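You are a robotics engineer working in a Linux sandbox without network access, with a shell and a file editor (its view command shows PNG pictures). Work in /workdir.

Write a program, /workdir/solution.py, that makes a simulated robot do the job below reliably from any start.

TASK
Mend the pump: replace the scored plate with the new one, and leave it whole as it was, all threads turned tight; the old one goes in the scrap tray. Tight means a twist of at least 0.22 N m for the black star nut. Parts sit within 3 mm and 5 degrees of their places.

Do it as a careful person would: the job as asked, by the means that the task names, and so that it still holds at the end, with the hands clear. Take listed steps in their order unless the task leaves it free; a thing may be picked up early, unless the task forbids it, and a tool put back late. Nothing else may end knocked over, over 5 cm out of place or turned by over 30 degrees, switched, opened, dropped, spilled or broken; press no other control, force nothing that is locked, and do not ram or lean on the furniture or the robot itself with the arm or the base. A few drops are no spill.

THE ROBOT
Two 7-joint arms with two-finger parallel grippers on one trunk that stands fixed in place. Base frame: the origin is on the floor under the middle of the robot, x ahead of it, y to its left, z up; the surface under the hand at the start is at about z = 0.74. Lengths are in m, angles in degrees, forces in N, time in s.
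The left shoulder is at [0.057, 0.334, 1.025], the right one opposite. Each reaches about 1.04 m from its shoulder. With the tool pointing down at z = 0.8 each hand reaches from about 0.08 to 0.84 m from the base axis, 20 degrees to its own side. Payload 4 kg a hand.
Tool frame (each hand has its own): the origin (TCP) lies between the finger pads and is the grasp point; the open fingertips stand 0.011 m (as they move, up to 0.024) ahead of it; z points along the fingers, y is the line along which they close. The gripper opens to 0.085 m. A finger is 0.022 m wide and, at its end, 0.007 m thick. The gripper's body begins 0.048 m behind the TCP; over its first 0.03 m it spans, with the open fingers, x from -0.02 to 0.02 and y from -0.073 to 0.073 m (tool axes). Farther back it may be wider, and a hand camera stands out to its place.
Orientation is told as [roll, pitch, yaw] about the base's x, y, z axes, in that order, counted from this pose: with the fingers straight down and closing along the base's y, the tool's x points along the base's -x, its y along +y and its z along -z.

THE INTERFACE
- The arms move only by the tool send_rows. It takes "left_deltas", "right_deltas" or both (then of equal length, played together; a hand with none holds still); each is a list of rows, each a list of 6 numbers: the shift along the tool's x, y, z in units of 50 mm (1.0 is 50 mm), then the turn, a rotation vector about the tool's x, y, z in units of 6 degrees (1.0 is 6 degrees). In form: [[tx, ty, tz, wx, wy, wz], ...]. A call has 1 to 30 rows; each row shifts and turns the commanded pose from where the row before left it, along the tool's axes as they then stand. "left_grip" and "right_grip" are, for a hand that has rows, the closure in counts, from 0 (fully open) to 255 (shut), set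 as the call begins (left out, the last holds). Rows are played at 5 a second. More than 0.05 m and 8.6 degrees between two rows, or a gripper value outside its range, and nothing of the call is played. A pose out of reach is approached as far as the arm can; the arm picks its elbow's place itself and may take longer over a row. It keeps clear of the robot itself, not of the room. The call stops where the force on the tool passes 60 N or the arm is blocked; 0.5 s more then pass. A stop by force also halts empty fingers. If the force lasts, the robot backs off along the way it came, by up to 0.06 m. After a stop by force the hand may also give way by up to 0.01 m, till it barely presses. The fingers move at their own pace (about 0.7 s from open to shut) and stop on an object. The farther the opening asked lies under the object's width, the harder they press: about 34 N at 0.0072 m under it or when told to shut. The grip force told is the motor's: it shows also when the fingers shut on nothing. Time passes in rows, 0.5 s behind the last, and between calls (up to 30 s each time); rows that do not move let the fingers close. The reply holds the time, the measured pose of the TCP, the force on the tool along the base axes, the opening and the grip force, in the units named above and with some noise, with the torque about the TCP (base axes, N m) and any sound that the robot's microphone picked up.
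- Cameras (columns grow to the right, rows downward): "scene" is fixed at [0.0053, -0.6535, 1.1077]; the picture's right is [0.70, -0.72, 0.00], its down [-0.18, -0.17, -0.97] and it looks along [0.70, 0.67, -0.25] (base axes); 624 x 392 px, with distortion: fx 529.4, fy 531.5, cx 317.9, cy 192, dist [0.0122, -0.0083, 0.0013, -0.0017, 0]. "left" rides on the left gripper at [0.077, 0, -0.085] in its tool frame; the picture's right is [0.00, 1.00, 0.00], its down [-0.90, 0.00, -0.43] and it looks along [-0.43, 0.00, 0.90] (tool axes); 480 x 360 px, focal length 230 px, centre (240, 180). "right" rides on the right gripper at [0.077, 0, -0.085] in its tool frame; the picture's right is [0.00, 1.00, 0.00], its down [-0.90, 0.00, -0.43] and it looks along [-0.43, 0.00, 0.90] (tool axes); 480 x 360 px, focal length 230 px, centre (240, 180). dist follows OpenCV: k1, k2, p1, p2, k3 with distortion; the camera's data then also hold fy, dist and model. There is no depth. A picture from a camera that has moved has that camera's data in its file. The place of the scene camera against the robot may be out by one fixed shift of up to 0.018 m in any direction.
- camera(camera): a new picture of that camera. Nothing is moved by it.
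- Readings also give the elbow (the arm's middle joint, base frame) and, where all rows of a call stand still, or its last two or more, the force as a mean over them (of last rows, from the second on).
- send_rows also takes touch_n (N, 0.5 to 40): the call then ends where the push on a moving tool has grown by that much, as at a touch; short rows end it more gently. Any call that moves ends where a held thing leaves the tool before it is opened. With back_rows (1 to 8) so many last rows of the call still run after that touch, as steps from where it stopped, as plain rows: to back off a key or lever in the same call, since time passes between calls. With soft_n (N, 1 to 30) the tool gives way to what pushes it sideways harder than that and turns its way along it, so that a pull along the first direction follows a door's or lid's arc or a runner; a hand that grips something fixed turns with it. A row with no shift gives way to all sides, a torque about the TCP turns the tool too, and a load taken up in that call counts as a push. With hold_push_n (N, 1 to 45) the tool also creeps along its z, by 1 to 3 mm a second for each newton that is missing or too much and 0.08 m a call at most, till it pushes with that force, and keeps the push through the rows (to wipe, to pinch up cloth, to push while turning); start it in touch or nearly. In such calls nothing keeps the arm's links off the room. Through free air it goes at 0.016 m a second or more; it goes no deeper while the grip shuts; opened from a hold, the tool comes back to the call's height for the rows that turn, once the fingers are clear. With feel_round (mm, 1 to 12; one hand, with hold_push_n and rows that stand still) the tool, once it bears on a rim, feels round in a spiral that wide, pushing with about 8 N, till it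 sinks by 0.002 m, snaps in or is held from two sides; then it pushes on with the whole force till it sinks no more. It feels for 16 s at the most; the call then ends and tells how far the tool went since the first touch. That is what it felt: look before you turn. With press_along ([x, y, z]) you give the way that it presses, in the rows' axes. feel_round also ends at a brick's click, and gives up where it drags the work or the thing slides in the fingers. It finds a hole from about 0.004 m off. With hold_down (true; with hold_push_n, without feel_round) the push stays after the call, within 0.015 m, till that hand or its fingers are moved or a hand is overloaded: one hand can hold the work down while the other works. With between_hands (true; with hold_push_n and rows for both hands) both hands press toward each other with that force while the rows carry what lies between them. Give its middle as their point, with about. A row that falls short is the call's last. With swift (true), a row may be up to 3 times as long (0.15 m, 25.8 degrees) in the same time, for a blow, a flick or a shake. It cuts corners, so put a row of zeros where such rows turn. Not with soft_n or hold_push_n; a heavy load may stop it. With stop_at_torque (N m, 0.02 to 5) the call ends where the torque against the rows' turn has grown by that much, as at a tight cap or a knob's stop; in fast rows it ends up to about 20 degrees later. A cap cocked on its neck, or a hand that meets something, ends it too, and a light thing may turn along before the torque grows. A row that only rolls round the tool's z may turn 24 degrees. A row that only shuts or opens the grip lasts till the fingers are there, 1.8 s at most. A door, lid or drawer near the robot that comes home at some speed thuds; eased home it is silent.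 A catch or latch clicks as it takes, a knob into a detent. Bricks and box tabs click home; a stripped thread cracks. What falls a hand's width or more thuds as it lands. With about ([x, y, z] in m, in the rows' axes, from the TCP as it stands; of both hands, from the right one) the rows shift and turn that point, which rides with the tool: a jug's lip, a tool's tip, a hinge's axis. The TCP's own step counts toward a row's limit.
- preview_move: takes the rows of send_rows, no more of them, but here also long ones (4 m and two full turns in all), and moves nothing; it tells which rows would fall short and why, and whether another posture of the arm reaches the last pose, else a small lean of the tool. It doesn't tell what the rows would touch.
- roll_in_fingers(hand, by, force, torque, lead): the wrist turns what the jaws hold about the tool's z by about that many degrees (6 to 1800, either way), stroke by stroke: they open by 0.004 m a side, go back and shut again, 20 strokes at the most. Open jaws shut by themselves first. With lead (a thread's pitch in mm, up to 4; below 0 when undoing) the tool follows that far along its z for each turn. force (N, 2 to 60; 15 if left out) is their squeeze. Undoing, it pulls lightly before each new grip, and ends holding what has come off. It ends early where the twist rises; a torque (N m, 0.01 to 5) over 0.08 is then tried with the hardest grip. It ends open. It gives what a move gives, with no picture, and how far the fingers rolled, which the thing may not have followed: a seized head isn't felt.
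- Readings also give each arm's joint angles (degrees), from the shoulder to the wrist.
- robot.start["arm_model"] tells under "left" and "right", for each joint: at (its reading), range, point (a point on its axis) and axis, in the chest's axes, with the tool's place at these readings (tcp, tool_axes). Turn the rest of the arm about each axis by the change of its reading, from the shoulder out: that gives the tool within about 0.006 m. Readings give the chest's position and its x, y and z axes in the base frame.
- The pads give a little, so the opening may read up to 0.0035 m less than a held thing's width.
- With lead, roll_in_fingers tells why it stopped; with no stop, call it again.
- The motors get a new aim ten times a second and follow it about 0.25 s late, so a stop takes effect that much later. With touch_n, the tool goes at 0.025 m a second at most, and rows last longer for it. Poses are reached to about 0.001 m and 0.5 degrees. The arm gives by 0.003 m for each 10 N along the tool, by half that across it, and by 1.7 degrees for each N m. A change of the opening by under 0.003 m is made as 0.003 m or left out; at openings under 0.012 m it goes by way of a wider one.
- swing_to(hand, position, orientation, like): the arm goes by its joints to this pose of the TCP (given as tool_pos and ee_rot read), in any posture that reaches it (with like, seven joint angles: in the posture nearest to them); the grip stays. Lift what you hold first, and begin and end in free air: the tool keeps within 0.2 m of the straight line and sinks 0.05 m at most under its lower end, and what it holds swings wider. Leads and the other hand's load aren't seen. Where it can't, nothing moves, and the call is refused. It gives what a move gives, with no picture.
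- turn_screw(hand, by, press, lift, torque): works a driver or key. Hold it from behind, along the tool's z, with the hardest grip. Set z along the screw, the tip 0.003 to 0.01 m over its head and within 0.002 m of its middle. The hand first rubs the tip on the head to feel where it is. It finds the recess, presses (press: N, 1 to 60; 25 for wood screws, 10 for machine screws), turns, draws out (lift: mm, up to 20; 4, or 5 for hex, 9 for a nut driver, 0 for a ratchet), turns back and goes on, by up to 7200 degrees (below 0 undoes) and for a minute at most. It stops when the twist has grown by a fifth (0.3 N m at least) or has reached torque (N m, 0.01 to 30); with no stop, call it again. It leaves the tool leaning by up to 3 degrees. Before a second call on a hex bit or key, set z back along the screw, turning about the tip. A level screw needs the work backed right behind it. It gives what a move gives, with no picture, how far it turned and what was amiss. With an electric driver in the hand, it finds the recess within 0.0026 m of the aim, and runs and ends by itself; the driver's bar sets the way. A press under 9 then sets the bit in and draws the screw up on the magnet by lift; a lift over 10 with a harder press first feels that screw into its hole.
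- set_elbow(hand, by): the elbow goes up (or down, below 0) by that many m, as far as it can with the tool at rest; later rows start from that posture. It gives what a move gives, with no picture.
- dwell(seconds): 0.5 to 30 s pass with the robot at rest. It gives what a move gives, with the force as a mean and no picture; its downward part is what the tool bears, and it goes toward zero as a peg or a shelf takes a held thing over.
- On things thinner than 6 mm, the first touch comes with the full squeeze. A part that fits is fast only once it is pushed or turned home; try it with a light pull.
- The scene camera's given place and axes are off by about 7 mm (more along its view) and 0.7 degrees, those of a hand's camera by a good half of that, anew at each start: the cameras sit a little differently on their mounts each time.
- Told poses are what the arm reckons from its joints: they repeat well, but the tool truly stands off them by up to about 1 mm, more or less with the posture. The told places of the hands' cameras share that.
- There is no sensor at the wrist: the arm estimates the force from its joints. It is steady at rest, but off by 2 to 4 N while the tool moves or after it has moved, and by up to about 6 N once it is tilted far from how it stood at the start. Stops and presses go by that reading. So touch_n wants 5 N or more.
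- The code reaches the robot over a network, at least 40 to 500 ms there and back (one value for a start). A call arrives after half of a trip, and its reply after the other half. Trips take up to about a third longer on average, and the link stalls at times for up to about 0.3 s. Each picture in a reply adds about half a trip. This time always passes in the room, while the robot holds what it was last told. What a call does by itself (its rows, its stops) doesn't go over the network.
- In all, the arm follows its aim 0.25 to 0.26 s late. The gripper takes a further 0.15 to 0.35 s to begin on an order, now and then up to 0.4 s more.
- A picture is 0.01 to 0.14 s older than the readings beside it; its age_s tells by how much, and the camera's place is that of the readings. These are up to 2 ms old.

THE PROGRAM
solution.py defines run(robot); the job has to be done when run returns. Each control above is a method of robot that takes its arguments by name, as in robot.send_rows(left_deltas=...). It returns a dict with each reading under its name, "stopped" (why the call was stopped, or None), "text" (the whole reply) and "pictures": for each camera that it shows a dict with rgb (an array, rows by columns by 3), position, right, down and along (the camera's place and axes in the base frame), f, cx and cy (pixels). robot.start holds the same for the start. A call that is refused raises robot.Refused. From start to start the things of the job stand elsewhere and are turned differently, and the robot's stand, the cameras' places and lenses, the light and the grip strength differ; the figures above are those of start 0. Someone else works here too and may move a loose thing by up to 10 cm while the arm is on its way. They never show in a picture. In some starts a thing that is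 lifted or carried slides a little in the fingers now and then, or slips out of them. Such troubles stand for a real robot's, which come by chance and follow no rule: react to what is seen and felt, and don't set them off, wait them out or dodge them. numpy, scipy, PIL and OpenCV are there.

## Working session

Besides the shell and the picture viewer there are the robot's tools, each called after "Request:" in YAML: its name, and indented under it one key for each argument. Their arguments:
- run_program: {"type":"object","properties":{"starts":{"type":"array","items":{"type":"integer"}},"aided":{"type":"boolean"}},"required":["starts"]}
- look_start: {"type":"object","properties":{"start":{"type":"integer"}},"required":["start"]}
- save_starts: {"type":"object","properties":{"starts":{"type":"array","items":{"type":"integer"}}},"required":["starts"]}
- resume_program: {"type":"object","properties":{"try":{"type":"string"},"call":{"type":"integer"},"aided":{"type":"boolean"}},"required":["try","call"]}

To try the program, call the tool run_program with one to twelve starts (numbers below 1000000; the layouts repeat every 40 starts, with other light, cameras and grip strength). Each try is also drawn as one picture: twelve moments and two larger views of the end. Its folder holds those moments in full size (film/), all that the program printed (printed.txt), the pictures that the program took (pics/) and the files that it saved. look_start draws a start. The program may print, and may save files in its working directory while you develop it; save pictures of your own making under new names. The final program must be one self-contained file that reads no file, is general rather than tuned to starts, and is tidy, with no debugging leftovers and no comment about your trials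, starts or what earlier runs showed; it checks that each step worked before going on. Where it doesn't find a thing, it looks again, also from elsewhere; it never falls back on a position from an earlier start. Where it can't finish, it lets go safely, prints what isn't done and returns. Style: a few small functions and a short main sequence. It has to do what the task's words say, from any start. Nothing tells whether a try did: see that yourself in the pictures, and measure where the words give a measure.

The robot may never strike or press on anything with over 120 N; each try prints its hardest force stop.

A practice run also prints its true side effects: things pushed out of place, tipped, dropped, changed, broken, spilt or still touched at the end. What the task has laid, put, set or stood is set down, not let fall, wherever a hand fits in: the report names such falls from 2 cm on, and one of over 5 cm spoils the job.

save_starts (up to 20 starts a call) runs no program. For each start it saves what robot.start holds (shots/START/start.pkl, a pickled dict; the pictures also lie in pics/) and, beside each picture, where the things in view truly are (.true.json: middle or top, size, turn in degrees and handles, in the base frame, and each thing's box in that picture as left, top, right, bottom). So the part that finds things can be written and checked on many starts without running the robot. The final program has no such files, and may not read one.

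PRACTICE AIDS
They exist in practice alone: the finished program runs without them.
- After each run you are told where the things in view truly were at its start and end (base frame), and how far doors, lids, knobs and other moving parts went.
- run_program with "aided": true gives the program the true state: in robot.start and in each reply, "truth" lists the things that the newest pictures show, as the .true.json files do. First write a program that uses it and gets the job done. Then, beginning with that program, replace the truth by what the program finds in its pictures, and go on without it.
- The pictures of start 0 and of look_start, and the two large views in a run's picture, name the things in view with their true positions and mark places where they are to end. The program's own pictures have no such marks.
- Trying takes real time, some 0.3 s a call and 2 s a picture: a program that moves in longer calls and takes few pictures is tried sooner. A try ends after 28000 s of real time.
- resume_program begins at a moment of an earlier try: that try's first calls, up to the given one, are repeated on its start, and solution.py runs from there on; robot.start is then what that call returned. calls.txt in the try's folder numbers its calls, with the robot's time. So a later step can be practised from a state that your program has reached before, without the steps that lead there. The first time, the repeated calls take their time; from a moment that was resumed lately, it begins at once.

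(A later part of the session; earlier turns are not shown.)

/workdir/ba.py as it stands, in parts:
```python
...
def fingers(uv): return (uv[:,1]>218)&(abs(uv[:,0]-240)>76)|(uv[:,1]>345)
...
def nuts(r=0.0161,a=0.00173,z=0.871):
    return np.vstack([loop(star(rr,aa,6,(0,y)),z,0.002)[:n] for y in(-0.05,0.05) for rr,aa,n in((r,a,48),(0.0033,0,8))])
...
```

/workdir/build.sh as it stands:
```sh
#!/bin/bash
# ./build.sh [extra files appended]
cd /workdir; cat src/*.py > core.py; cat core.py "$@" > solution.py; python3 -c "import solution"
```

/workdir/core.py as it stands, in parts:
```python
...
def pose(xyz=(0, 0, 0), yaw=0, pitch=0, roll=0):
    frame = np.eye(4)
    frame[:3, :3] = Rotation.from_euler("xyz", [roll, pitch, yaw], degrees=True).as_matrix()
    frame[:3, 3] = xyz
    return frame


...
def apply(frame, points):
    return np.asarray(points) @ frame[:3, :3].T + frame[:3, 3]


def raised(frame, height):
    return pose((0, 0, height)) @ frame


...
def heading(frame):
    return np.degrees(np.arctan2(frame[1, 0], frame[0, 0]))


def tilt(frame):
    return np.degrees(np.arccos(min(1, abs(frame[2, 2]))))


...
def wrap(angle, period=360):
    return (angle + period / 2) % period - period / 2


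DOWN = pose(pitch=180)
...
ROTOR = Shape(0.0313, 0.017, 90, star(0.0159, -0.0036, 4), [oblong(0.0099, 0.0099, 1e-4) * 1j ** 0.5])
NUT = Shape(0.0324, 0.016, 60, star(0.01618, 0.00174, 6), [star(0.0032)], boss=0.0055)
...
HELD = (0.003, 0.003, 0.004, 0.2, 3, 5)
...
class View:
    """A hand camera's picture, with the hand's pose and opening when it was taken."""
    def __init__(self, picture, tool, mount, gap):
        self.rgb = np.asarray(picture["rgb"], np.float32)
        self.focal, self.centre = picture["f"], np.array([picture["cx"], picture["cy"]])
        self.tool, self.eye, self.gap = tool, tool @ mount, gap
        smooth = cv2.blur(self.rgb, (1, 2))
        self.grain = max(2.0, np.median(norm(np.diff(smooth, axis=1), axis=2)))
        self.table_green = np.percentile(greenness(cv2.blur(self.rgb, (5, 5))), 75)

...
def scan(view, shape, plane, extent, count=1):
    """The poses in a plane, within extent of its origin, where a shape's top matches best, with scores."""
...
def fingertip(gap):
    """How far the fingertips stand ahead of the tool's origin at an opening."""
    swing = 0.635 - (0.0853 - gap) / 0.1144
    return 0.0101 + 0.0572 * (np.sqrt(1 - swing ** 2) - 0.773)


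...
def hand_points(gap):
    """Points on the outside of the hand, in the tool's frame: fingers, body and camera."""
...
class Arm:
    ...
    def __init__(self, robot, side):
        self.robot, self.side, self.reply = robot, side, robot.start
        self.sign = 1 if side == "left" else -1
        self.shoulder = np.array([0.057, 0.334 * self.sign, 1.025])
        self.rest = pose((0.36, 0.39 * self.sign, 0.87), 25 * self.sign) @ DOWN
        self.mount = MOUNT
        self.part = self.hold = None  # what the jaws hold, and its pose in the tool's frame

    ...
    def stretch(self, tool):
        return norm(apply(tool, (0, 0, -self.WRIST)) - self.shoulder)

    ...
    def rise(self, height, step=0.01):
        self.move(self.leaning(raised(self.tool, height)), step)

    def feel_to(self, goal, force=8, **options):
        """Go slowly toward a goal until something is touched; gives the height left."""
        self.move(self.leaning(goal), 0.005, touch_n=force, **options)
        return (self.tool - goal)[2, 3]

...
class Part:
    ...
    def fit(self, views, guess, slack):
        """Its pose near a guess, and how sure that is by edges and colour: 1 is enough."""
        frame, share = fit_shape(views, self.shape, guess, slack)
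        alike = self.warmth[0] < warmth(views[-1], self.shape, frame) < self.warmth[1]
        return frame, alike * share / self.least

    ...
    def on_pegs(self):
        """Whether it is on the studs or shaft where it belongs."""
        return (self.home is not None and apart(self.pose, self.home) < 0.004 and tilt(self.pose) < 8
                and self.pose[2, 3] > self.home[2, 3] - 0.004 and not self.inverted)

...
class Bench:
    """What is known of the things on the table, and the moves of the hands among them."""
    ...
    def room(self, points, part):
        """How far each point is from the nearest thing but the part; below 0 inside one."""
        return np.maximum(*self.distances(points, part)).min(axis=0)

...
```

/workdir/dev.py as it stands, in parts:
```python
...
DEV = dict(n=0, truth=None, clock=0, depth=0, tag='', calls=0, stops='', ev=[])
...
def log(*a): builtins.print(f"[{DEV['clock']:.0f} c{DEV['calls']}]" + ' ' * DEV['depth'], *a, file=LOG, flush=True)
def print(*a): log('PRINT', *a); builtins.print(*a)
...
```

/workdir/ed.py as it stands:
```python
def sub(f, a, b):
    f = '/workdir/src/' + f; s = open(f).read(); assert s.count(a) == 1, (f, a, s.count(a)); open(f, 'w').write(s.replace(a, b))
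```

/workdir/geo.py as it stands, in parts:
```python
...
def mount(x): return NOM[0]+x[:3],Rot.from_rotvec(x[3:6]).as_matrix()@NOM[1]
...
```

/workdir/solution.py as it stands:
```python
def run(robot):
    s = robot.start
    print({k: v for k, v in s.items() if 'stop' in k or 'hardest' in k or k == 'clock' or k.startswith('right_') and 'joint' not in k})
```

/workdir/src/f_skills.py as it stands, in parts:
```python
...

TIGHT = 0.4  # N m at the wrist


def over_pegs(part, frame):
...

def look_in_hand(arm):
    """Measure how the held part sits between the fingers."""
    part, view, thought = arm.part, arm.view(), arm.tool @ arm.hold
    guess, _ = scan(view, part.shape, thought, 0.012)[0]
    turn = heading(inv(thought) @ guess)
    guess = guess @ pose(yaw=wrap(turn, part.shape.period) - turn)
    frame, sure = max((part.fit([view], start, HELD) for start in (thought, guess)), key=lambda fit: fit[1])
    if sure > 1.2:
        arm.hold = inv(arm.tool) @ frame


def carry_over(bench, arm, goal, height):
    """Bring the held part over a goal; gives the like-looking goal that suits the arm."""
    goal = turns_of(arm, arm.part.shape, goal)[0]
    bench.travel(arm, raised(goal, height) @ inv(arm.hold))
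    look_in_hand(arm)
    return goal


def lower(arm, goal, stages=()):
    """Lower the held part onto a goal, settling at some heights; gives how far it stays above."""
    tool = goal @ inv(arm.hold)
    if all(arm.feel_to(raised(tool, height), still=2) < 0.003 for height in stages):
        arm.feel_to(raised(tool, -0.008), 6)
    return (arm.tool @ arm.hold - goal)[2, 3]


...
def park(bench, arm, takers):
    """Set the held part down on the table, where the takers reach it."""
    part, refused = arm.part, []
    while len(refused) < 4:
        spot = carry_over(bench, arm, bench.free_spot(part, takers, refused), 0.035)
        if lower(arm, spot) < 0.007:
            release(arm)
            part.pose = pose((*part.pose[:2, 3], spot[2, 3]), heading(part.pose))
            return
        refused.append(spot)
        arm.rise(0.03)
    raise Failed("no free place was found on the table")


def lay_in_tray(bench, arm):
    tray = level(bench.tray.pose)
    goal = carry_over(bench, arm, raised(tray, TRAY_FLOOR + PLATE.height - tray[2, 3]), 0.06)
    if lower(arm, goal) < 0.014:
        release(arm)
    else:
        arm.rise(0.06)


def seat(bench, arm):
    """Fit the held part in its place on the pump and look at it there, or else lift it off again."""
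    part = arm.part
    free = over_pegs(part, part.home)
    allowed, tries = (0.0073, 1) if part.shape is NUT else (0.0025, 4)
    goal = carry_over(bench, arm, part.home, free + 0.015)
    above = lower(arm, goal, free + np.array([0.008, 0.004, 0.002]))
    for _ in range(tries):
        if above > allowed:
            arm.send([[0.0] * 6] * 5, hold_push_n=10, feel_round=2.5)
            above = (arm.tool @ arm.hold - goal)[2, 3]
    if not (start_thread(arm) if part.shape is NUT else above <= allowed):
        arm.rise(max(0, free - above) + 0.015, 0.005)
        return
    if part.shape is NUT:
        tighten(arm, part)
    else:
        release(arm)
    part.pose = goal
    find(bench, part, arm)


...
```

```bash
cd /workdir && ./build.sh && cat > t20.py <<'E'
import pickle, sys, time, glob, re
from core import *
np.set_printoptions(suppress=True, precision=1, linewidth=200)
B = Bench.__new__(Bench)
class R: start = {}
B.__init__(R)
PARTS = {p.name: p for p in [B.new_plate, B.old_plate, B.housing, B.cover, B.rotors[0], B.nuts[0]]}
KEY = {'new plate': 'new plate', 'scored plate': 'scored plate', 'rotor housing': 'steel', 'clear cover': 'clear', 'rotor': 'blue rotor', 'star nut': 'nut'}
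def load(run, n):
    d = pickle.load(open(f'runs/{run}/v{n:03d}.pkl', 'rb'))
    v = View(dict(rgb=d['rgb'], f=d['f'], cx=240, cy=180), d['tool'], d['mount'], d['gap'])
    return d, v
def fit_held(view, part, thought):
    guess, _ = scan(view, part.shape, thought, 0.012)[0]
    turn = heading(inv(thought) @ guess)
    guess = guess @ pose(yaw=wrap(turn, part.shape.period) - turn)
    return max((part.fit([view], start, HELD) for start in (thought, guess)), key=lambda fit: fit[1])
def show(d, part, frame, sure):
    c = [t for t in d['truth'] or [] if KEY[part.name] in t['name'] and 'centre' in t]
    mid = apply(frame, (0, 0, -part.shape.height / 2))
    t = min(c, key=lambda t: norm(np.array(t['centre']) - mid)) if c else None
    return f"s{sure:.2f} hold{(DOWN @ inv(d['tool']) @ frame)[:3,3]*1e3} t{tilt(frame):.0f}" + (f" err{(mid - t['centre'])*1e3} truetilt {t['tilt']}" if t else '')
if __name__ == '__main__':
  for run, n in [('023_start12',46),('023_start5',65),('023_start6',83),('023_start8',107),('023_start9',63),('024_start18',81),('024_start22',79),('024_start24',33),('024_start27',71),('024_start27',139),('031_start16',90),('031_start16',91),('031_start21',104),('041_start25',36),('041_start25',54)]:
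    try: d, v = load(run, n)
    except Exception as e: print(run, e); continue
    part = PARTS[d['part']]
    print(run, n, part.name, '\n   1:', show(d, part, *fit_held(v, part, d['tool'] @ d['hold'])))
    t0 = time.time()
    fits = [fit_held(v, part, d['tool'] @ pose((0, 0, sink), pitch=tip) @ d['hold']) for sink, tip in product((0, 0.005, 0.01), range(-30, 31, 10))]
    print('   2:', show(d, part, *max(fits, key=lambda f: f[1])), f"{time.time()-t0:.1f}s")
E
python3 t20.py
```

```text
023_start12 46 rotor 
   1: s1.72 hold[ 0.5  0.1 -3.5] t0 err[0.1 0.5 0.3] truetilt 180
   2: s1.72 hold[ 0.7  0.  -3.7] t1 err[0.3 0.5 0.1] truetilt 180 0.7s
023_start5 65 rotor housing 
   1: s1.06 hold[-0.3  0.2 -8.8] t1 err[ 0.1 -0.5  1.7] truetilt 0
   2: s1.84 hold[-0.2 -0.  -9.9] t0 err[ 0.3 -0.5  0.6] truetilt 0 2.8s
023_start6 83 new plate 
   1: s1.64 hold[ -0.   -0.2 -14.3] t8 err[-0.4 -0.1  0.9] truetilt 9
   2: s1.80 hold[ -0.1  -0.2 -14.3] t9 err[-0.4 -0.3  0.9] truetilt 9 2.7s
023_start8 107 rotor 
   1: s1.70 hold[-1.3  0.  -3.3] t0 err[-0.7 -0.3  0.1] truetilt 0
   2: s1.75 hold[-1.3  0.  -3.4] t1 err[-0.6 -0.2  0. ] truetilt 0 0.6s
023_start9 63 new plate 
   1: s1.66 hold[ -1.2  -0.  -12.7] t7 err[ 0.6 -1.5  1.6] truetilt 8
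   2: s1.96 hold[  0.2  -0.  -13.3] t8 err[ 0.6 -0.1  0.9] truetilt 8 2.8s
024_start18 81 star nut 
   1: s0.91 hold[-1.5 -1.7 -7.8] t3 err[-3.1 -1.5  2.3] truetilt 10
   2: s1.27 hold[-0.1 -1.6 -9.8] t6 err[-2.   0.3  0.6] truetilt 10 0.5s
024_start22 79 star nut 
   1: s0.59 hold[-0.3  1.1 -8.6] t2 err[0.6 3.1 0.5] truetilt 25
   2: s0.78 hold[-1.7  2.2 -8.8] t28 err[-2.8 -0.6  1.2] truetilt 25 0.5s
024_start24 33 star nut 
   1: s1.67 hold[  0.4  -0.1 -15.2] t0 err[-0.1  0.9 -0.1] truetilt 1
   2: s1.78 hold[  0.7  -0.1 -15.7] t1 err[-0.1  1.3 -0.6] truetilt 1 0.5s
024_start27 71 rotor housing 
   1: s1.45 hold[ -0.2  -0.  -10.5] t1 err[ 0.1  0.4 -0.1] truetilt 0
   2: s1.87 hold[ -0.3  -0.  -10.6] t1 err[ 0.1  0.3 -0.2] truetilt 0 2.9s
024_start27 139 star nut 
   1: s0.48 hold[ -9.3  -5.8 -11.7] t1 err[ 5.1 -3.5 -4.3] truetilt 40
   2: s0.68 hold[-12.7   0.7  -4.6] t19 err[-1.5 -9.7  3.2] truetilt 40 0.5s
031_start16 90 rotor housing 
   1: s1.69 hold[  0.8   0.1 -11.4] t0 err[-0.5 -0.1  0.6] truetilt 1
   2: s1.73 hold[  0.8   0.  -11.6] t0 err[-0.5 -0.1  0.4] truetilt 1 3.0s
031_start16 91 rotor housing 
   1: s0.70 hold[ 2.4  0.4 -9.8] t2 err[-0.8 -1.4  2.5] truetilt 3
   2: s1.77 hold[  4.8  -0.1 -12.2] t3 err[-0.3  0.2  0.1] truetilt 3 2.9s
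031_start21 104 rotor housing 
   1: s0.43 hold[43.   0.8 -3.6] t3 err[-1.2  4.7 14.6] truetilt 19
   2: s1.77 hold[ 42.4  -0.5 -19.4] t18 err[-0.1  0.8 -0.8] truetilt 19 2.4s
041_start25 36 clear cover 
   1: s0.90 hold[ -0.3  -0.8 -10.3] t1 err[ 0.8 -0.9 -5.2] truetilt 9
   2: s1.36 hold[ -0.    0.8 -17.1] t6 err[ -0.8  -1.1 -11.9] truetilt 9 2.5s
041_start25 54 scored plate 
   1: s0.28 hold[ -5.6  -7.8 -14.1] t3 err[-3.9 -9.   1.6] truetilt 31
   2: s1.36 hold[ -9.7   0.4 -16.1] t31 err[0.2 0.4 0.3] truetilt 31 2.6s
```

```bash
cd /workdir && cat > t21.py <<'E'
from t20 import *
from multiprocessing import Pool
def one(f):
    d = pickle.load(open(f, 'rb'))
    if not d['part'] or not d['truth']: return
    v = View(dict(rgb=d['rgb'], f=d['f'], cx=240, cy=180), d['tool'], d['mount'], d['gap'])
    part = PARTS[d['part']]
    c = [t for t in d['truth'] if KEY[part.name] in t['name'] and 'centre' in t]
    if not c: return
    a = fit_held(v, part, d['tool'] @ d['hold'])
    fits = [fit_held(v, part, d['tool'] @ pose((0, 0, sink), pitch=tip) @ d['hold']) for sink, tip in product((0, 0.005, 0.01), range(-30, 31, 10))]
    b = max(fits, key=lambda f: f[1])
    out = [f, part.name]
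    for fr, s in (a, b):
        mid = apply(fr, (0, 0, -part.shape.height / 2))
        t = min(c, key=lambda t: norm(np.array(t['centre']) - mid))
        out += [s, (mid - t['centre']) * 1e3, tilt(fr)]
    return out + [t['tilt']]
fs = sorted(glob.glob('runs/041_*/v*.pkl') + glob.glob('runs/053_*/v*.pkl') + glob.glob('runs/031_*/v*.pkl'))
import cv2; cv2.setNumThreads(1)
with Pool(6) as p: res = [r for r in p.map(one, fs, 8) if r]
pickle.dump(res, open('v/inhand.pkl', 'wb'))
for name in PARTS:
    rs = [r for r in res if r[1] == name]
    if rs: print(name, len(rs), 'sure1', np.percentile([r[2] for r in rs], [0, 5, 50]).round(2).tolist(), 'err1', np.percentile([norm(r[3]) for r in rs], [50, 90, 100]), 'err2', np.percentile([norm(r[6]) for r in rs], [50, 90, 100]), 'tilterr', np.percentile([abs(r[4] - min(r[8], 180 - r[8])) for r in rs], [50, 95]), np.percentile([abs(r[7] - min(r[8], 180 - r[8])) for r in rs], [50, 95]))
for r in res:
    if norm(r[3] - r[6]) > 1.8: print(r[0][5:], r[1], f"{r[2]:.2f} {r[3]} t{r[4]:.0f} | {r[5]:.2f} {r[6]} t{r[7]:.0f} | true t{r[8]}")
E
nproc; OMP_NUM_THREADS=1 OPENBLAS_NUM_THREADS=1 timeout 560 python3 t21.py
```

```text
2
new plate 37 sure1 [1.82, 1.89, 1.95] err1 [  0.9   2.9 253.6] err2 [  0.9   2.9 253.6] tilterr [0.4 0.9] [0.4 0.9]
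scored plate 37 sure1 [0.28, 1.89, 1.97] err1 [  0.9   5.4 306.8] err2 [  0.9   2.3 306.8] tilterr [0.3 1.4] [0.3 0.9]
rotor housing 52 sure1 [0.43, 1.54, 1.73] err1 [  0.7   2.7 313.3] err2 [  0.7   1.4 313.2] tilterr [0.5 1.4] [0.5 1.2]
clear cover 54 sure1 [0.9, 1.79, 1.9] err1 [  0.8   1.7 283.1] err2 [  0.8   1.7 283.1] tilterr [0.5 0.8] [0.5 0.8]
rotor 98 sure1 [1.48, 1.63, 1.74] err1 [  0.8   2.8 387.9] err2 [  0.9   2.5 388.1] tilterr [0.7 1.3] [1.4 2.1]
star nut 103 sure1 [1.35, 1.47, 1.71] err1 [  0.9   1.7 205.9] err2 [  1.2   2.3 203.9] tilterr [0.5 1.1] [0.8 2.4]
031_start16/v091.pkl rotor housing 0.70 [-0.8 -1.4  2.5] t2 | 1.77 [-0.3  0.2  0.1] t3 | true t3
031_start21/v104.pkl rotor housing 0.43 [-1.2  4.7 14.6] t3 | 1.77 [-0.1  0.8 -0.8] t18 | true t19
031_start28/v104.pkl star nut 1.75 [  -9.1 -154.4  135.9] t1 | 1.79 [  -8.4 -153.2  134.3] t2 | true t174
031_start39/v047.pkl star nut 1.82 [ 0.1 -0.4  0.2] t1 | 1.82 [ 0.1  1.  -1.3] t2 | true t0
031_start39/v119.pkl star nut 1.77 [-1.  -0.7  0.3] t1 | 1.81 [-0.2  0.7 -1.5] t2 | true t0
041_start2023/v064.pkl clear cover 1.66 [-0.3  0.3  0.1] t0 | 1.80 [ -0.2   0.4 -11.5] t1 | true t0
041_start25/v036.pkl clear cover 0.90 [ 0.8 -0.9 -5.2] t1 | 1.36 [ -0.8  -1.1 -11.9] t6 | true t9
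041_start25/v054.pkl scored plate 0.28 [-3.9 -9.   1.6] t3 | 1.36 [0.2 0.4 0.3] t31 | true t31
041_start25/v096.pkl star nut 1.48 [ 0.2  0.9 -0.2] t1 | 1.51 [ 1.   2.3 -2.1] t3 | true t0
041_start31/v076.pkl star nut 1.56 [ 0.6  0.1 -1. ] t0 | 1.63 [ 1.4  1.7 -3.2] t3 | true t0
041_start34/v072.pkl star nut 1.64 [-0.2  0.1  0.3] t1 | 1.68 [ 0.6  1.4 -1.6] t3 | true t1
```

```bash
cd /workdir && python3 - <<'E'
from ed import sub
sub('f_skills.py', '''def look_in_hand(arm):
    """Measure how the held part sits between the fingers."""
    part, view, thought = arm.part, arm.view(), arm.tool @ arm.hold
    guess, _ = scan(view, part.shape, thought, 0.012)[0]
    turn = heading(inv(thought) @ guess)
    guess = guess @ pose(yaw=wrap(turn, part.shape.period) - turn)
    frame, sure = max((part.fit([view], start, HELD) for start in (thought, guess)), key=lambda fit: fit[1])
    if sure > 1.2:
''', '''def fit_held(view, part, thought):
    guess, _ = scan(view, part.shape, thought, 0.012)[0]
    turn = heading(inv(thought) @ guess)
    guess = guess @ pose(yaw=wrap(turn, part.shape.period) - turn)
    return max((part.fit([view], start, HELD) for start in (thought, guess)), key=lambda fit: fit[1])


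def look_in_hand(arm):
    """Measure how the held part sits between the fingers, where it may have slid down or tipped."""
    view = arm.view()
    frame, sure = fit_held(view, arm.part, arm.tool @ arm.hold)
    if sure < 1.3:
        slides = [pose((0, 0, sink), pitch=tip) for sink in (0, 0.005, 0.01) for tip in range(-30, 31, 10)]
        frame, sure = max((fit_held(view, arm.part, arm.tool @ slide @ arm.hold) for slide in slides),
                          key=lambda fit: fit[1])
    if sure > 1.2:
''')
sub('f_skills.py', "arm.feel_to(raised(tool, -0.008), 6)", "arm.feel_to(raised(tool, -0.015), 6)")
sub('f_skills.py', "        if lower(arm, spot) < 0.007:\n", "        if lower(arm, spot) < 0.007 + 0.01 * len(refused):  # an early touch everywhere means that it hangs low\n")
sub('f_skills.py', "    if lower(arm, goal) < 0.014:\n", "    if tilt(arm.hold) < TIPPED and lower(arm, goal) < 0.014:\n")
sub('f_skills.py', '''    goal = carry_over(bench, arm, part.home, free + 0.015)
''', '''    goal = carry_over(bench, arm, part.home, free + 0.015)
    if tilt(arm.hold) > TIPPED:
        return
''')
sub('f_skills.py', '''TIGHT = 0.4  # N m at the wrist
''', '''TIGHT = 0.4  # N m at the wrist
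TIPPED = 10  # a part that leans more in the fingers is set down and gripped anew
''')
E
cat > dev_tip.py <<'E'


# ======================= parts tipped or slid in the fingers (dev only) =======================
import random
_pick3 = pick
def pick(bench, arm, part, tool, gap):
    rng = DEV.setdefault('rng', random.Random(int(arm.mount[0, 3] * 1e8)))
    n = part.__dict__.setdefault('tips', 0)
    if n >= 1 or part.shape is NUT and part.on_pegs() or part.shape is ROTOR and part.on_pegs() or tilt(part.pose) > 4 or rng.random() > 0.6:
        return _pick3(bench, arm, part, tool, gap)
    part.tips += 1
    tip = rng.choice([-25, -15, -8, 0, 8, 15, 25]); up = 0.011 * abs(np.sin(np.radians(tip))) * 0.7 + (0.004 if tip == 0 else 0)
    if part.on_pegs() and abs(tip) > 15: tip = 15 * np.sign(tip)
    f = fingertip(part.shape.width)
    odd = raised(tool, up) @ pose((0, 0, f)) @ pose(pitch=tip) @ pose((0, 0, -f))
    if arm.stretch(odd) > arm.REACH or bench.room(apply(odd, hand_points(gap)), part).min() < 0.001:
        log('no tip'); part.tips -= 1
        return _pick3(bench, arm, part, tool, gap)
    log('INJECT tip', part.name, tip)
    nominal = inv(tool) @ part.pose
    _pick3(bench, arm, part, odd, gap)
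    arm.rise(0.02)
    arm.hold = nominal @ pose(yaw=-round(wrap(heading(DOWN @ nominal)) / part.shape.period) * part.shape.period)
E
./build.sh dev.py dev_tip.py
```

```text
(no output)
```

Request:
run_program:
  starts: [20,21,22,23,24,26,29,32]
  aided: true

```text
start 20: the program ran to its end; ended at 1718 s after 616 calls; force stops 0; side effects: none; picture: runs/059_start20/film.png
truly, at the start (base frame, m): new plate middle [0.665, 0.293, 0.745], turned 154.0 degrees; blue rotor middle [0.69, 0.087, 0.834], turned -90.0 degrees; blue rotor middle [0.69, 0.053, 0.834], turned -45.0 degrees; steel rotor housing middle [0.69, 0.07, 0.834], turned -90.0 degrees; clear pump cover middle [0.69, 0.07, 0.849], turned -90.0 degrees; black star nut middle [0.69, 0.12, 0.863], turned -90.0 degrees; black star nut middle [0.69, 0.02, 0.863], turned -90.0 degrees; scored plate middle [0.69, 0.07, 0.82], turned -90.0 degrees; pump scrap top [0.634, -0.224, 0.744], turned -96.0 degrees; scrap tray middle [0.634, -0.224, 0.755], turned -96.0 degrees
truly, at the end (base frame, m): new plate middle [0.691, 0.07, 0.82], turned 90.0 degrees; blue rotor middle [0.69, 0.087, 0.834], turned -90.0 degrees; blue rotor middle [0.69, 0.052, 0.834], turned -45.0 degrees; steel rotor housing middle [0.691, 0.07, 0.834], turned -90.0 degrees; clear pump cover middle [0.69, 0.07, 0.849], turned -90.0 degrees; black star nut middle [0.69, 0.12, 0.863], turned 35.0 degrees; black star nut middle [0.69, 0.02, 0.863], turned 48.0 degrees; scored plate middle [0.635, -0.225, 0.749], turned -96.0 degrees; pump scrap top [0.634, -0.224, 0.744], turned -96.0 degrees; scrap tray middle [0.634, -0.224, 0.755], turned -96.0 degrees
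Looking for the new plate again: it slipped out of the fingers.
The pump is mended.

start 21: the program ran to its end; ended at 1907 s after 681 calls; force stops 0; side effects: none; picture: runs/059_start21/film.png
truly, at the start (base frame, m): new plate middle [0.632, 0.386, 0.745], turned -60.0 degrees; blue rotor middle [0.69, 0.137, 0.834], turned -90.0 degrees; blue rotor middle [0.69, 0.103, 0.834], turned -45.0 degrees; steel rotor housing middle [0.69, 0.12, 0.834], turned -90.0 degrees; clear pump cover middle [0.69, 0.12, 0.849], turned -90.0 degrees; black star nut middle [0.69, 0.17, 0.863], turned -90.0 degrees; black star nut middle [0.69, 0.07, 0.863], turned -90.0 degrees; scored plate middle [0.69, 0.12, 0.82], turned -90.0 degrees; pump scrap top [0.757, -0.125, 0.744], turned -89.0 degrees
truly, at the end (base frame, m): new plate middle [0.69, 0.12, 0.82], turned -90.0 degrees; blue rotor middle [0.69, 0.138, 0.834], turned -90.0 degrees; blue rotor middle [0.689, 0.103, 0.834], turned -45.0 degrees; steel rotor housing middle [0.69, 0.12, 0.834], turned -90.0 degrees; clear pump cover middle [0.69, 0.12, 0.849], turned -90.0 degrees; black star nut middle [0.69, 0.17, 0.863], turned -134.0 degrees; black star nut middle [0.69, 0.07, 0.863], turned 54.0 degrees; scored plate middle [0.756, -0.126, 0.749], turned -89.0 degrees; pump scrap top [0.757, -0.125, 0.744], turned -89.0 degrees
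Looking for the star nut again: it slipped out of the fingers.
Looking for the star nut again: it slipped out of the fingers.
Looking for the star nut again: it had to be moved for a grip.
The pump is mended.

start 22: the program ran to its end; ended at 1737 s after 617 calls; force stops 0; side effects: none; picture: runs/059_start22/film.png
truly, at the start (base frame, m): new plate middle [0.522, 0.238, 0.745], turned 78.0 degrees; blue rotor middle [0.64, 0.037, 0.834], turned -90.0 degrees; blue rotor middle [0.64, 0.003, 0.834], turned -45.0 degrees; steel rotor housing middle [0.64, 0.02, 0.834], turned -90.0 degrees; clear pump cover middle [0.64, 0.02, 0.849], turned -90.0 degrees; black star nut middle [0.64, 0.07, 0.863], turned -90.0 degrees; black star nut middle [0.64, -0.03, 0.863], turned -90.0 degrees; scored plate middle [0.64, 0.02, 0.82], turned -90.0 degrees; pump scrap top [0.666, -0.255, 0.744], turned -117.0 degrees; scrap tray middle [0.666, -0.255, 0.755], turned -117.0 degrees; batter pump leaflet middle [0.867, 0.103, 0.873], turned -85.0 degrees
truly, at the end (base frame, m): new plate middle [0.64, 0.02, 0.82], turned 90.0 degrees; blue rotor middle [0.64, 0.037, 0.834], turned -90.0 degrees; blue rotor middle [0.64, 0.003, 0.834], turned -45.0 degrees; steel rotor housing middle [0.64, 0.021, 0.834], turned -90.0 degrees; clear pump cover middle [0.64, 0.021, 0.849], turned -90.0 degrees; black star nut middle [0.64, 0.07, 0.863], turned 81.0 degrees; black star nut middle [0.64, -0.03, 0.863], turned 41.0 degrees; scored plate middle [0.668, -0.257, 0.749], turned -117.0 degrees; pump scrap top [0.666, -0.255, 0.744], turned -117.0 degrees; scrap tray middle [0.666, -0.255, 0.755], turned -117.0 degrees
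Looking for the clear cover again: it slipped out of the fingers.
Looking for the new plate again: it slipped out of the fingers.
Looking for the clear cover again: it is not where it was.
The pump is mended.

start 23: the program ran to its end; ended at 1634 s after 563 calls; force stops 0; side effects: none; picture: runs/059_start23/film.png
truly, at the start (base frame, m): new plate middle [0.645, 0.247, 0.745], turned 170.0 degrees; blue rotor middle [0.69, -0.013, 0.834], turned -90.0 degrees; blue rotor middle [0.69, -0.047, 0.834], turned -45.0 degrees; steel rotor housing middle [0.69, -0.03, 0.834], turned -90.0 degrees; clear pump cover middle [0.69, -0.03, 0.849], turned -90.0 degrees; black star nut middle [0.69, 0.02, 0.863], turned -90.0 degrees; black star nut middle [0.69, -0.08, 0.863], turned -90.0 degrees; scored plate middle [0.69, -0.03, 0.82], turned -90.0 degrees; pump scrap top [0.761, -0.296, 0.744], turned -70.0 degrees; scrap tray middle [0.761, -0.296, 0.755], turned -70.0 degrees
truly, at the end (base frame, m): new plate middle [0.691, -0.03, 0.82], turned -90.0 degrees; blue rotor middle [0.69, -0.013, 0.834], turned -90.0 degrees; blue rotor middle [0.69, -0.046, 0.834], turned -45.0 degrees; steel rotor housing middle [0.69, -0.03, 0.834], turned -90.0 degrees; clear pump cover middle [0.689, -0.03, 0.849], turned -90.0 degrees; black star nut middle [0.69, 0.02, 0.863], turned 48.0 degrees; black star nut middle [0.69, -0.08, 0.863], turned -141.0 degrees; scored plate middle [0.762, -0.295, 0.749], turned -70.0 degrees; pump scrap top [0.761, -0.296, 0.744], turned -70.0 degrees; scrap tray middle [0.761, -0.296, 0.755], turned -70.0 degrees
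The pump is mended.

start 24: the program ran to its end; ended at 1652 s after 576 calls; force stops 0; side effects: none; picture: runs/059_start24/film.png
truly, at the start (base frame, m): new plate middle [0.517, 0.176, 0.745], turned -42.0 degrees; blue rotor middle [0.64, 0.137, 0.834], turned -90.0 degrees; blue rotor middle [0.64, 0.103, 0.834], turned -45.0 degrees; steel rotor housing middle [0.64, 0.12, 0.834], turned -90.0 degrees; clear pump cover middle [0.64, 0.12, 0.849], turned -90.0 degrees; black star nut middle [0.64, 0.17, 0.863], turned -90.0 degrees; black star nut middle [0.64, 0.07, 0.863], turned -90.0 degrees; scored plate middle [0.64, 0.12, 0.82], turned -90.0 degrees; pump scrap top [0.642, -0.148, 0.744], turned -95.0 degrees; scrap tray middle [0.642, -0.148, 0.755], turned -95.0 degrees
truly, at the end (base frame, m): new plate middle [0.64, 0.12, 0.82], turned -89.0 degrees; blue rotor middle [0.64, 0.137, 0.834], turned -90.0 degrees; blue rotor middle [0.64, 0.103, 0.834], turned -45.0 degrees; steel rotor housing middle [0.64, 0.12, 0.834], turned -90.0 degrees; clear pump cover middle [0.64, 0.121, 0.849], turned -90.0 degrees; black star nut middle [0.64, 0.17, 0.863], turned 165.0 degrees; black star nut middle [0.64, 0.07, 0.863], turned 44.0 degrees; scored plate middle [0.643, -0.15, 0.749], turned -95.0 degrees; pump scrap top [0.642, -0.148, 0.744], turned -95.0 degrees; scrap tray middle [0.642, -0.148, 0.755], turned -95.0 degrees
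Looking for the clear cover again: it is not where it was.
The pump is mended.

start 26: the program ran to its end; ended at 1618 s after 544 calls; force stops 0; side effects: none; picture: runs/059_start26/film.png
truly, at the start (base frame, m): new plate middle [0.533, 0.199, 0.745], turned 49.0 degrees; blue rotor middle [0.64, 0.037, 0.834], turned -90.0 degrees; blue rotor middle [0.64, 0.003, 0.834], turned -45.0 degrees; steel rotor housing middle [0.64, 0.02, 0.834], turned -90.0 degrees; clear pump cover middle [0.64, 0.02, 0.849], turned -90.0 degrees; black star nut middle [0.64, 0.07, 0.863], turned -90.0 degrees; black star nut middle [0.64, -0.03, 0.863], turned -90.0 degrees; scored plate middle [0.64, 0.02, 0.82], turned -90.0 degrees; pump scrap top [0.756, -0.242, 0.744], turned -130.0 degrees
truly, at the end (base frame, m): new plate middle [0.639, 0.02, 0.82], turned 90.0 degrees; blue rotor middle [0.64, 0.038, 0.834], turned -90.0 degrees; blue rotor middle [0.64, 0.004, 0.834], turned -45.0 degrees; steel rotor housing middle [0.64, 0.02, 0.834], turned -90.0 degrees; clear pump cover middle [0.64, 0.02, 0.849], turned -89.0 degrees; black star nut middle [0.64, 0.07, 0.863], turned 55.0 degrees; black star nut middle [0.64, -0.03, 0.863], turned 52.0 degrees; scored plate middle [0.753, -0.242, 0.749], turned -130.0 degrees; pump scrap top [0.756, -0.242, 0.744], turned -130.0 degrees; scrap tray middle [0.756, -0.242, 0.755], turned -130.0 degrees
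Looking for the rotor again: it is not where it was.
The pump is mended.

start 29: the program ran to its end; ended at 1782 s after 579 calls; force stops 0; side effects: none; picture: runs/059_start29/film.png
truly, at the start (base frame, m): new plate middle [0.687, 0.22, 0.745], turned 59.0 degrees; blue rotor middle [0.69, -0.013, 0.834], turned -90.0 degrees; blue rotor middle [0.69, -0.047, 0.834], turned -45.0 degrees; steel rotor housing middle [0.69, -0.03, 0.834], turned -90.0 degrees; clear pump cover middle [0.69, -0.03, 0.849], turned -90.0 degrees; black star nut middle [0.69, 0.02, 0.863], turned -90.0 degrees; black star nut middle [0.69, -0.08, 0.863], turned -90.0 degrees; scored plate middle [0.69, -0.03, 0.82], turned -90.0 degrees; pump scrap top [0.651, -0.273, 0.744], turned -69.0 degrees
truly, at the end (base frame, m): new plate middle [0.69, -0.03, 0.82], turned 91.0 degrees; blue rotor middle [0.69, -0.013, 0.834], turned -90.0 degrees; blue rotor middle [0.69, -0.047, 0.834], turned -45.0 degrees; steel rotor housing middle [0.69, -0.03, 0.834], turned -90.0 degrees; clear pump cover middle [0.69, -0.029, 0.849], turned -90.0 degrees; black star nut middle [0.69, 0.02, 0.863], turned 46.0 degrees; black star nut middle [0.69, -0.08, 0.863], turned -134.0 degrees; scored plate middle [0.653, -0.272, 0.749], turned -69.0 degrees; pump scrap top [0.651, -0.273, 0.744], turned -69.0 degrees; scrap tray middle [0.651, -0.273, 0.755], turned -69.0 degrees
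The pump is mended.

start 32: the program ran to its end; ended at 1576 s after 530 calls; force stops 0; side effects: none; picture: runs/059_start32/film.png
truly, at the start (base frame, m): new plate middle [0.615, 0.178, 0.745], turned -139.0 degrees; blue rotor middle [0.64, 0.037, 0.834], turned -90.0 degrees; blue rotor middle [0.64, 0.003, 0.834], turned -45.0 degrees; steel rotor housing middle [0.64, 0.02, 0.834], turned -90.0 degrees; clear pump cover middle [0.64, 0.02, 0.849], turned -90.0 degrees; black star nut middle [0.64, 0.07, 0.863], turned -90.0 degrees; black star nut middle [0.64, -0.03, 0.863], turned -90.0 degrees; scored plate middle [0.64, 0.02, 0.82], turned -90.0 degrees; pump scrap top [0.8, -0.222, 0.744], turned -75.0 degrees
truly, at the end (base frame, m): new plate middle [0.641, 0.02, 0.82], turned -90.0 degrees; blue rotor middle [0.64, 0.037, 0.834], turned -90.0 degrees; blue rotor middle [0.64, 0.003, 0.834], turned -45.0 degrees; steel rotor housing middle [0.64, 0.02, 0.834], turned -90.0 degrees; clear pump cover middle [0.64, 0.02, 0.849], turned -90.0 degrees; black star nut middle [0.64, 0.07, 0.863], turned 49.0 degrees; black star nut middle [0.64, -0.03, 0.863], turned 41.0 degrees; scored plate middle [0.802, -0.224, 0.749], turned -75.0 degrees; pump scrap top [0.8, -0.222, 0.744], turned -75.0 degrees
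The pump is mended.
```

```bash
cd /workdir && tail -32 runs/059_start22/log.txt | sed -e 's/\[ */[/g; s/  */ /g' | cut -c1-230; for s in 20 21 22 23 24 26 29 32; do echo == $s; grep -a -A6 "INJECT tip" runs/059_start$s/log.txt | grep -a "INJECT\|look_in_hand\|lower ab\|!!" | sed -e 's/\[ */[/g; s/  */ /g; s/^\[[0-9]* c[0-9]*\] //; s/> look_in_hand v[0-9]*//; s/gap [0-9.]*//; s/> lower above \(\S*\).*/ab \1/' | tr '\n' ' ' | sed 's/INJECT tip/\n/g' | cut -c1-140; echo; done
```

```text
[1354 c549] * roll_in_fingers {'hand': 'left', 'by': 1800, 'lead': 1, 'force': 20, 'torque': 0.4} {'fingers rolled': 720.0, 'strokes': 5}
[1354 c549] > roll z881.0 xy[639.8 -30.5] rot[0. -0.3 -18.9] F[1.2 1.5 -0.3] gap50.4 q7 159
[1421 c550] * roll_in_fingers {'hand': 'left', 'by': 1800, 'lead': 1, 'force': 20, 'torque': 0.4} {'stopped': 'the twist at the wrist rose to the torque asked for', 'fingers rolled': 552.0, 'strokes': 6}
[1421 c550] > roll z879.9 xy[639.7 -30.5] rot[-0.1 0. 119.7] F[0.6 0.3 -1.5] gap49.9 q7 27
[1433 c551] * roll_in_fingers {'hand': 'left', 'by': 1800, 'lead': 1, 'force': 20, 'torque': 0.4} {'stopped': 'the twist at the wrist rose to the torque asked for', 'fingers rolled': 1.0, 'strokes': 2}
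[1433 c551] > roll z880.1 xy[639.8 -30.8] rot[-0.1 0. 113.7] F[2.8 0. -0.4] gap48.0 q7 33
[1442 c559] > look left star nut True v92 [640.6 -29.9 871.1] y71.1 t0.0 inv0 sure [1.77, 1.83, 1.79, 1.79, 1.79, 1.81, 1.79, 1.79] err[0.6 0.1 0.1]
[1442 c559] handle star nut left seat
[1451 c566] > look left star nut True v94 [430.6 61. 756.4] y91.2 t0.0 inv0 sure [1.91, 1.93, 1.91, 1.91, 1.91, 1.95, 1.91, 1.91] err[0.6 0. 0.4]
[1451 c566] INJECT tip star nut 8
[1451 c566] pick left grip [3.1 0. 10.1] y91 open 48
[1461 c573] > pick gap 32.9
[1466 c577] > look_in_hand v95 [1.64, 1.83] gap 32.9 [-2.6 0. -10.2] y0.3 t7.5
[1471 c581] * send_rows {'touch_n': 6} {'stopped': "stopped in row 2 (left hand): the force on the tool changed by as much as was asked; the commanded pose now lies on the row's line, as far along as the tool got", 'stopped in row
[1471 c581] > lower above 5.8 off [0.3 -0.2] yaw 0.0 F [1.1 0.1 -4.4]
[1471 c581] start_thread left z887.7 xy[642.2 73.4] rot[-0.2 7.4 59.6] F[1.1 0.1 -4.4] gap31.9 q7 93
[1481 c583] comes_away z886.1 xy[644.1 71.1] rot[-3. 6.7 11.6] F[6.6 -3.3 2.6] gap32.4 q7 137
[1483 c584] PULLED z886.1 xy[644.1 71.1] rot[-3.1 6.8 11.3] F[11.1 -6.1 -11.3] gap32.4 q7 137
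[1483 c585] > start_thread CAUGHT True z886.1 xy[644.1 71.1] rot[-3.1 6.7 11.3] F[7.3 -2.7 2.6] gap32.4 q7 137
[1548 c589] * roll_in_fingers {'hand': 'left', 'by': 1800, 'lead': 1, 'force': 20, 'torque': 0.4} {'fingers rolled': 750.0, 'strokes': 5}
[1548 c589] > roll z883.8 xy[639.9 69.5] rot[-0.4 -0.4 -18.8] F[1.8 -0.7 -0.7] gap48.0 q7 159
[1610 c590] * roll_in_fingers {'hand': 'left', 'by': 1800, 'lead': 1, 'force': 20, 'torque': 0.4} {'fingers rolled': 720.0, 'strokes': 5}
[1610 c590] > roll z882.0 xy[640.5 69.3] rot[-0.3 -0.6 -19. ] F[0.2 -0.2 -1.8] gap48.0 q7 159
[1690 c591] * roll_in_fingers {'hand': 'left', 'by': 1800, 'lead': 1, 'force': 20, 'torque': 0.4} {'stopped': 'the twist at the wrist rose to the torque asked for', 'fingers rolled': 644.0, 'strokes': 7}
[1690 c591] > roll z879.4 xy[639.7 69.7] rot[0.5 0.5 155.8] F[2.8 -0.1 -0.5] gap48.0 q7 0
[1702 c592] * roll_in_fingers {'hand': 'left', 'by': 1800, 'lead': 1, 'force': 20, 'torque': 0.4} {'stopped': 'the twist at the wrist rose to the torque asked for', 'fingers rolled': 1.0, 'strokes': 2}
[1702 c592] > roll z879.7 xy[639.8 69.6] rot[0.2 0.4 153.4] F[2.3 0.7 -0.4] gap48.0 q7 2
[1712 c600] > look left star nut True v97 [640.5 69.9 871.7] y51.0 t0.0 inv0 sure [1.79, 1.87, 1.79, 1.79, 1.77, 1.84, 1.77, 1.77] err[0.5 -0.1 0.7]
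[1725 c608] > look right scrap tray True v99 [666.9 -257.3 768.7] y63.3 t0.0 inv0 sure [2.15, 2.43, 2.43, 2.43, 2.36, 2.44, 2.43, 2.43] err[0.9 -2.3 -1.3]
[1731 c615] > look right scored plate True v101 [668.1 -257.5 755. ] y-116.6 t0.0 inv0 sure [1.99, 2.0, 2.0, 2.0, 1.99, 2.0, 2.0, 2.0] err[0.1 -0.5 1. ]
[1731 c615] PRINT The pump is mended.
[1737 c617] END
== 20

 clear cover 15  [0.3, 0.61]  [-1.4 0. -12.5] y-0.0 t14.9 ab 8.1  [1.91, 1.91]  [-1.2 0. -12.8] y-0.1 t15.0 
 rotor housing -8  [0.47, 0.4]  [1.3 0.1 -5.3] y0.1 t8.0 ab 3.8 
 scored plate 25  [0.44, 0.47]  [-2. -0. -16.5] y0.5 t25.3  [1.97, 1.97]  [-2.1 -0. -16.6] y0.5 t25.4 ab 0.2 
 new plate 15  [1.96, 1.96]  [-0.5 0. -13.6] y0.1 t6.5 ab 1.2 
 rotor 25  [0.67, 0.76]  [-4.4 0. -13.3] y-0.1 t24.7  [1.9, 1.9]  [-4.1 0.1 -13.5] y-0.2 t24.1 ab 0.9 
 star nut -25  [0.48, 0.72]  [5.1 0.1 -13.7] y-0.0 t24.4  [1.88, 1.88]  [4.3 -0. -12.6] y0.2 t25.3 ab 0.4 

== 21

 clear cover -15  [0.56, 0.58]  [1. 0. -12.2] y0.2 t14.4 ab 5.5 
 rotor housing 15  [0.33, 0.29]  [-3. 0. -9.2] y-0.1 t14.8 ab -0.4 
 scored plate 0  [2.0, 1.98]  [0. 0. -16.7] y0.2 t0.4 ab -0.1 
 rotor -25  [0.31, 0.53]  [4.3 -0. -12.2] y-0.2 t25.4  [1.75, 1.75]  [4.6 -0. -12.5] y-0.0 t25.1 ab 0.2 
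 star nut -8  [1.59, 0.63]  [2.4 -0. -10.8] y0.3 t6.2 ab 6.6 
 star nut -25 !! fetch Lost('it slipped out of the fingers') 

== 22

 clear cover 0 !! travel Lost('it slipped out of the fingers') 
 new plate 0 !! travel Lost('it slipped out of the fingers') 
 star nut 8  [1.64, 1.83]  [-2.6 0. -10.2] y0.3 t7.5 ab 5.8 

== 23

 scored plate 8  [1.92, 1.92]  [-0.7 -0. -13.7] y-0.0 t7.6 ab 0.4 
 new plate -25  [0.48, 0.67]  [1.3 -0. -16. ] y-0.2 t25.1 ab 17.9  [1.84, 1.84]  [1.1 0. -15.8] y-0.3 t24.2 
 rotor 25  [0.37, 0.57]  [-4.3 -0.1 -13.2] y-0.4 t28.7  [1.87, 1.87]  [-3.8 -0.1 -13.3] y-0.3 t27.6 
 rotor -8  [1.68, 1.64]  [2.1 -0.1 -10. ] y-0.1 t7.6 ab -1.0 
 rotor housing 25  [0.39, 0.29]  [-6.2 -0.1 -9.8] y0.1 t16.9  [1.81, 1.81]  [-6. -0.1 -9.9] y0.1 t16.6 
 clear cover -8  [0.45, 0.59]  [0.8 -0. -12.2] y0.1 t8.0 ab 6.3 
 star nut 8  [1.32, 1.29]  [-1.9 -0.1 -10.4] y-1.0 t4.0 ab 6.4 

== 24

 clear cover 0  [1.98, 1.99]  [-0.8 -0. -13.9] y-0.1 t0.5 ab 0.4 
 rotor housing -15  [0.55, 0.54]  [2.3 0.1 -8.7] y0.3 t14.0 ab 0.0 
 scored plate 15  [0.56, 0.47]  [-1.4 -0.1 -16.1] y0.3 t15.4 ab 0.0 
 star nut 15  [0.49, 0.46]  [-2.7 -0. -12.4] y0.3 t12.9  [1.65, 1.67]  [-3. -0. -12.3] y0.5 t14.8 ab -1.1 
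 star nut -25  [0.6, 0.62]  [4.1 0.1 -12.5] y0.6 t24.9  [1.73, 1.73]  [4.3 -0. -12.8] y0.8 t24.4 ab -0.2 

== 26

 clear cover -15  [0.62, 0.57]  [0.1 -0.1 -12. ] y0.3 t14.4 ab 8.5  [1.95, 1.95]  [0.1 -0.1 -12. ] y0.3 t14.0 
 rotor housing 15  [0.3, 0.29]  [-2.3 -0. -8.8] y0.1 t16.0 ab 4.6 
 new plate 8  [1.52, 1.54]  [-1.1 -0. -14.1] y-0.0 t6.6 ab 34.7 
 rotor -8  [0.86, 1.75]  [1.6 -0.1 -4.1] y-0.0 t8.8 ab 3.6 
 rotor -8  [1.56, 1.47]  [1.2 -0. -10.6] y0.0 t7.8 ab -0.1 

== 29

 clear cover 8  [1.86, 1.19]  [-1.3 -0. -11.5] y0.0 t7.6 ab 2.7 
 rotor housing 15  [0.38, 0.41]  [-3.5 -0. -6.4] y-0.2 t15.4 ab 0.2 
 scored plate 15  [1.09, 1.95]  [-1.1 -0. -18.4] y-0.1 t8.4 ab -0.0 
 new plate -25  [0.38, 0.73]  [0. 0.1 -15.8] y0.3 t24.1 ab 0.4 
 rotor 15  [0.68, 1.43]  [-3.5 -0. -10.5] y-0.4 t12.9  [1.81, 1.81]  [-3.7 0. -10.5] y-0.2 t14.5 ab 0.8 
 rotor -8  [1.71, 1.66]  [0.9 0. -9.4] y0.0 t6.7 ab 0.6 
 star nut 25  [0.53, 0.38]  [-4.2 -0.1 -13.1] y-0.2 t24.6  [1.64, 1.74]  [-3.8 -0. -13.3] y-5.0 t24.3 ab -0.2 
 star nut -15  [1.65, 0.79]  [2.3 -0.1 -11.2] y0.4 t12.1  [1.77, 1.77]  [1.8 0. -10.4] y1.0 t13.9 ab 0.5 

== 32

 new plate -15  [0.47, 0.45]  [0.4 0. -14.9] y0.1 t14.7  [1.97, 1.97]  [0.5 0. -14.9] y0.1 t14.7 ab 0.4 
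 rotor 0  [0.92, 1.66]  [0.1 0. -13.4] y-0.2 t0.7 ab -0.2 
 rotor 25  [0.54, 0.53]  [-4.2 0.1 -12.7] y0.3 t24.0  [1.85, 1.85]  [-4.1 -0. -12.6] y-0.2 t23.9 ab 1.4 
 clear cover 8  [1.6, 1.02]  [-1. -0. -11.2] y0.3 t7.7 ab 1.5 
 star nut 0  [1.49, 1.52]  [0.2 -0. -13.4] y0.2 t0.2 ab 5.8 
```

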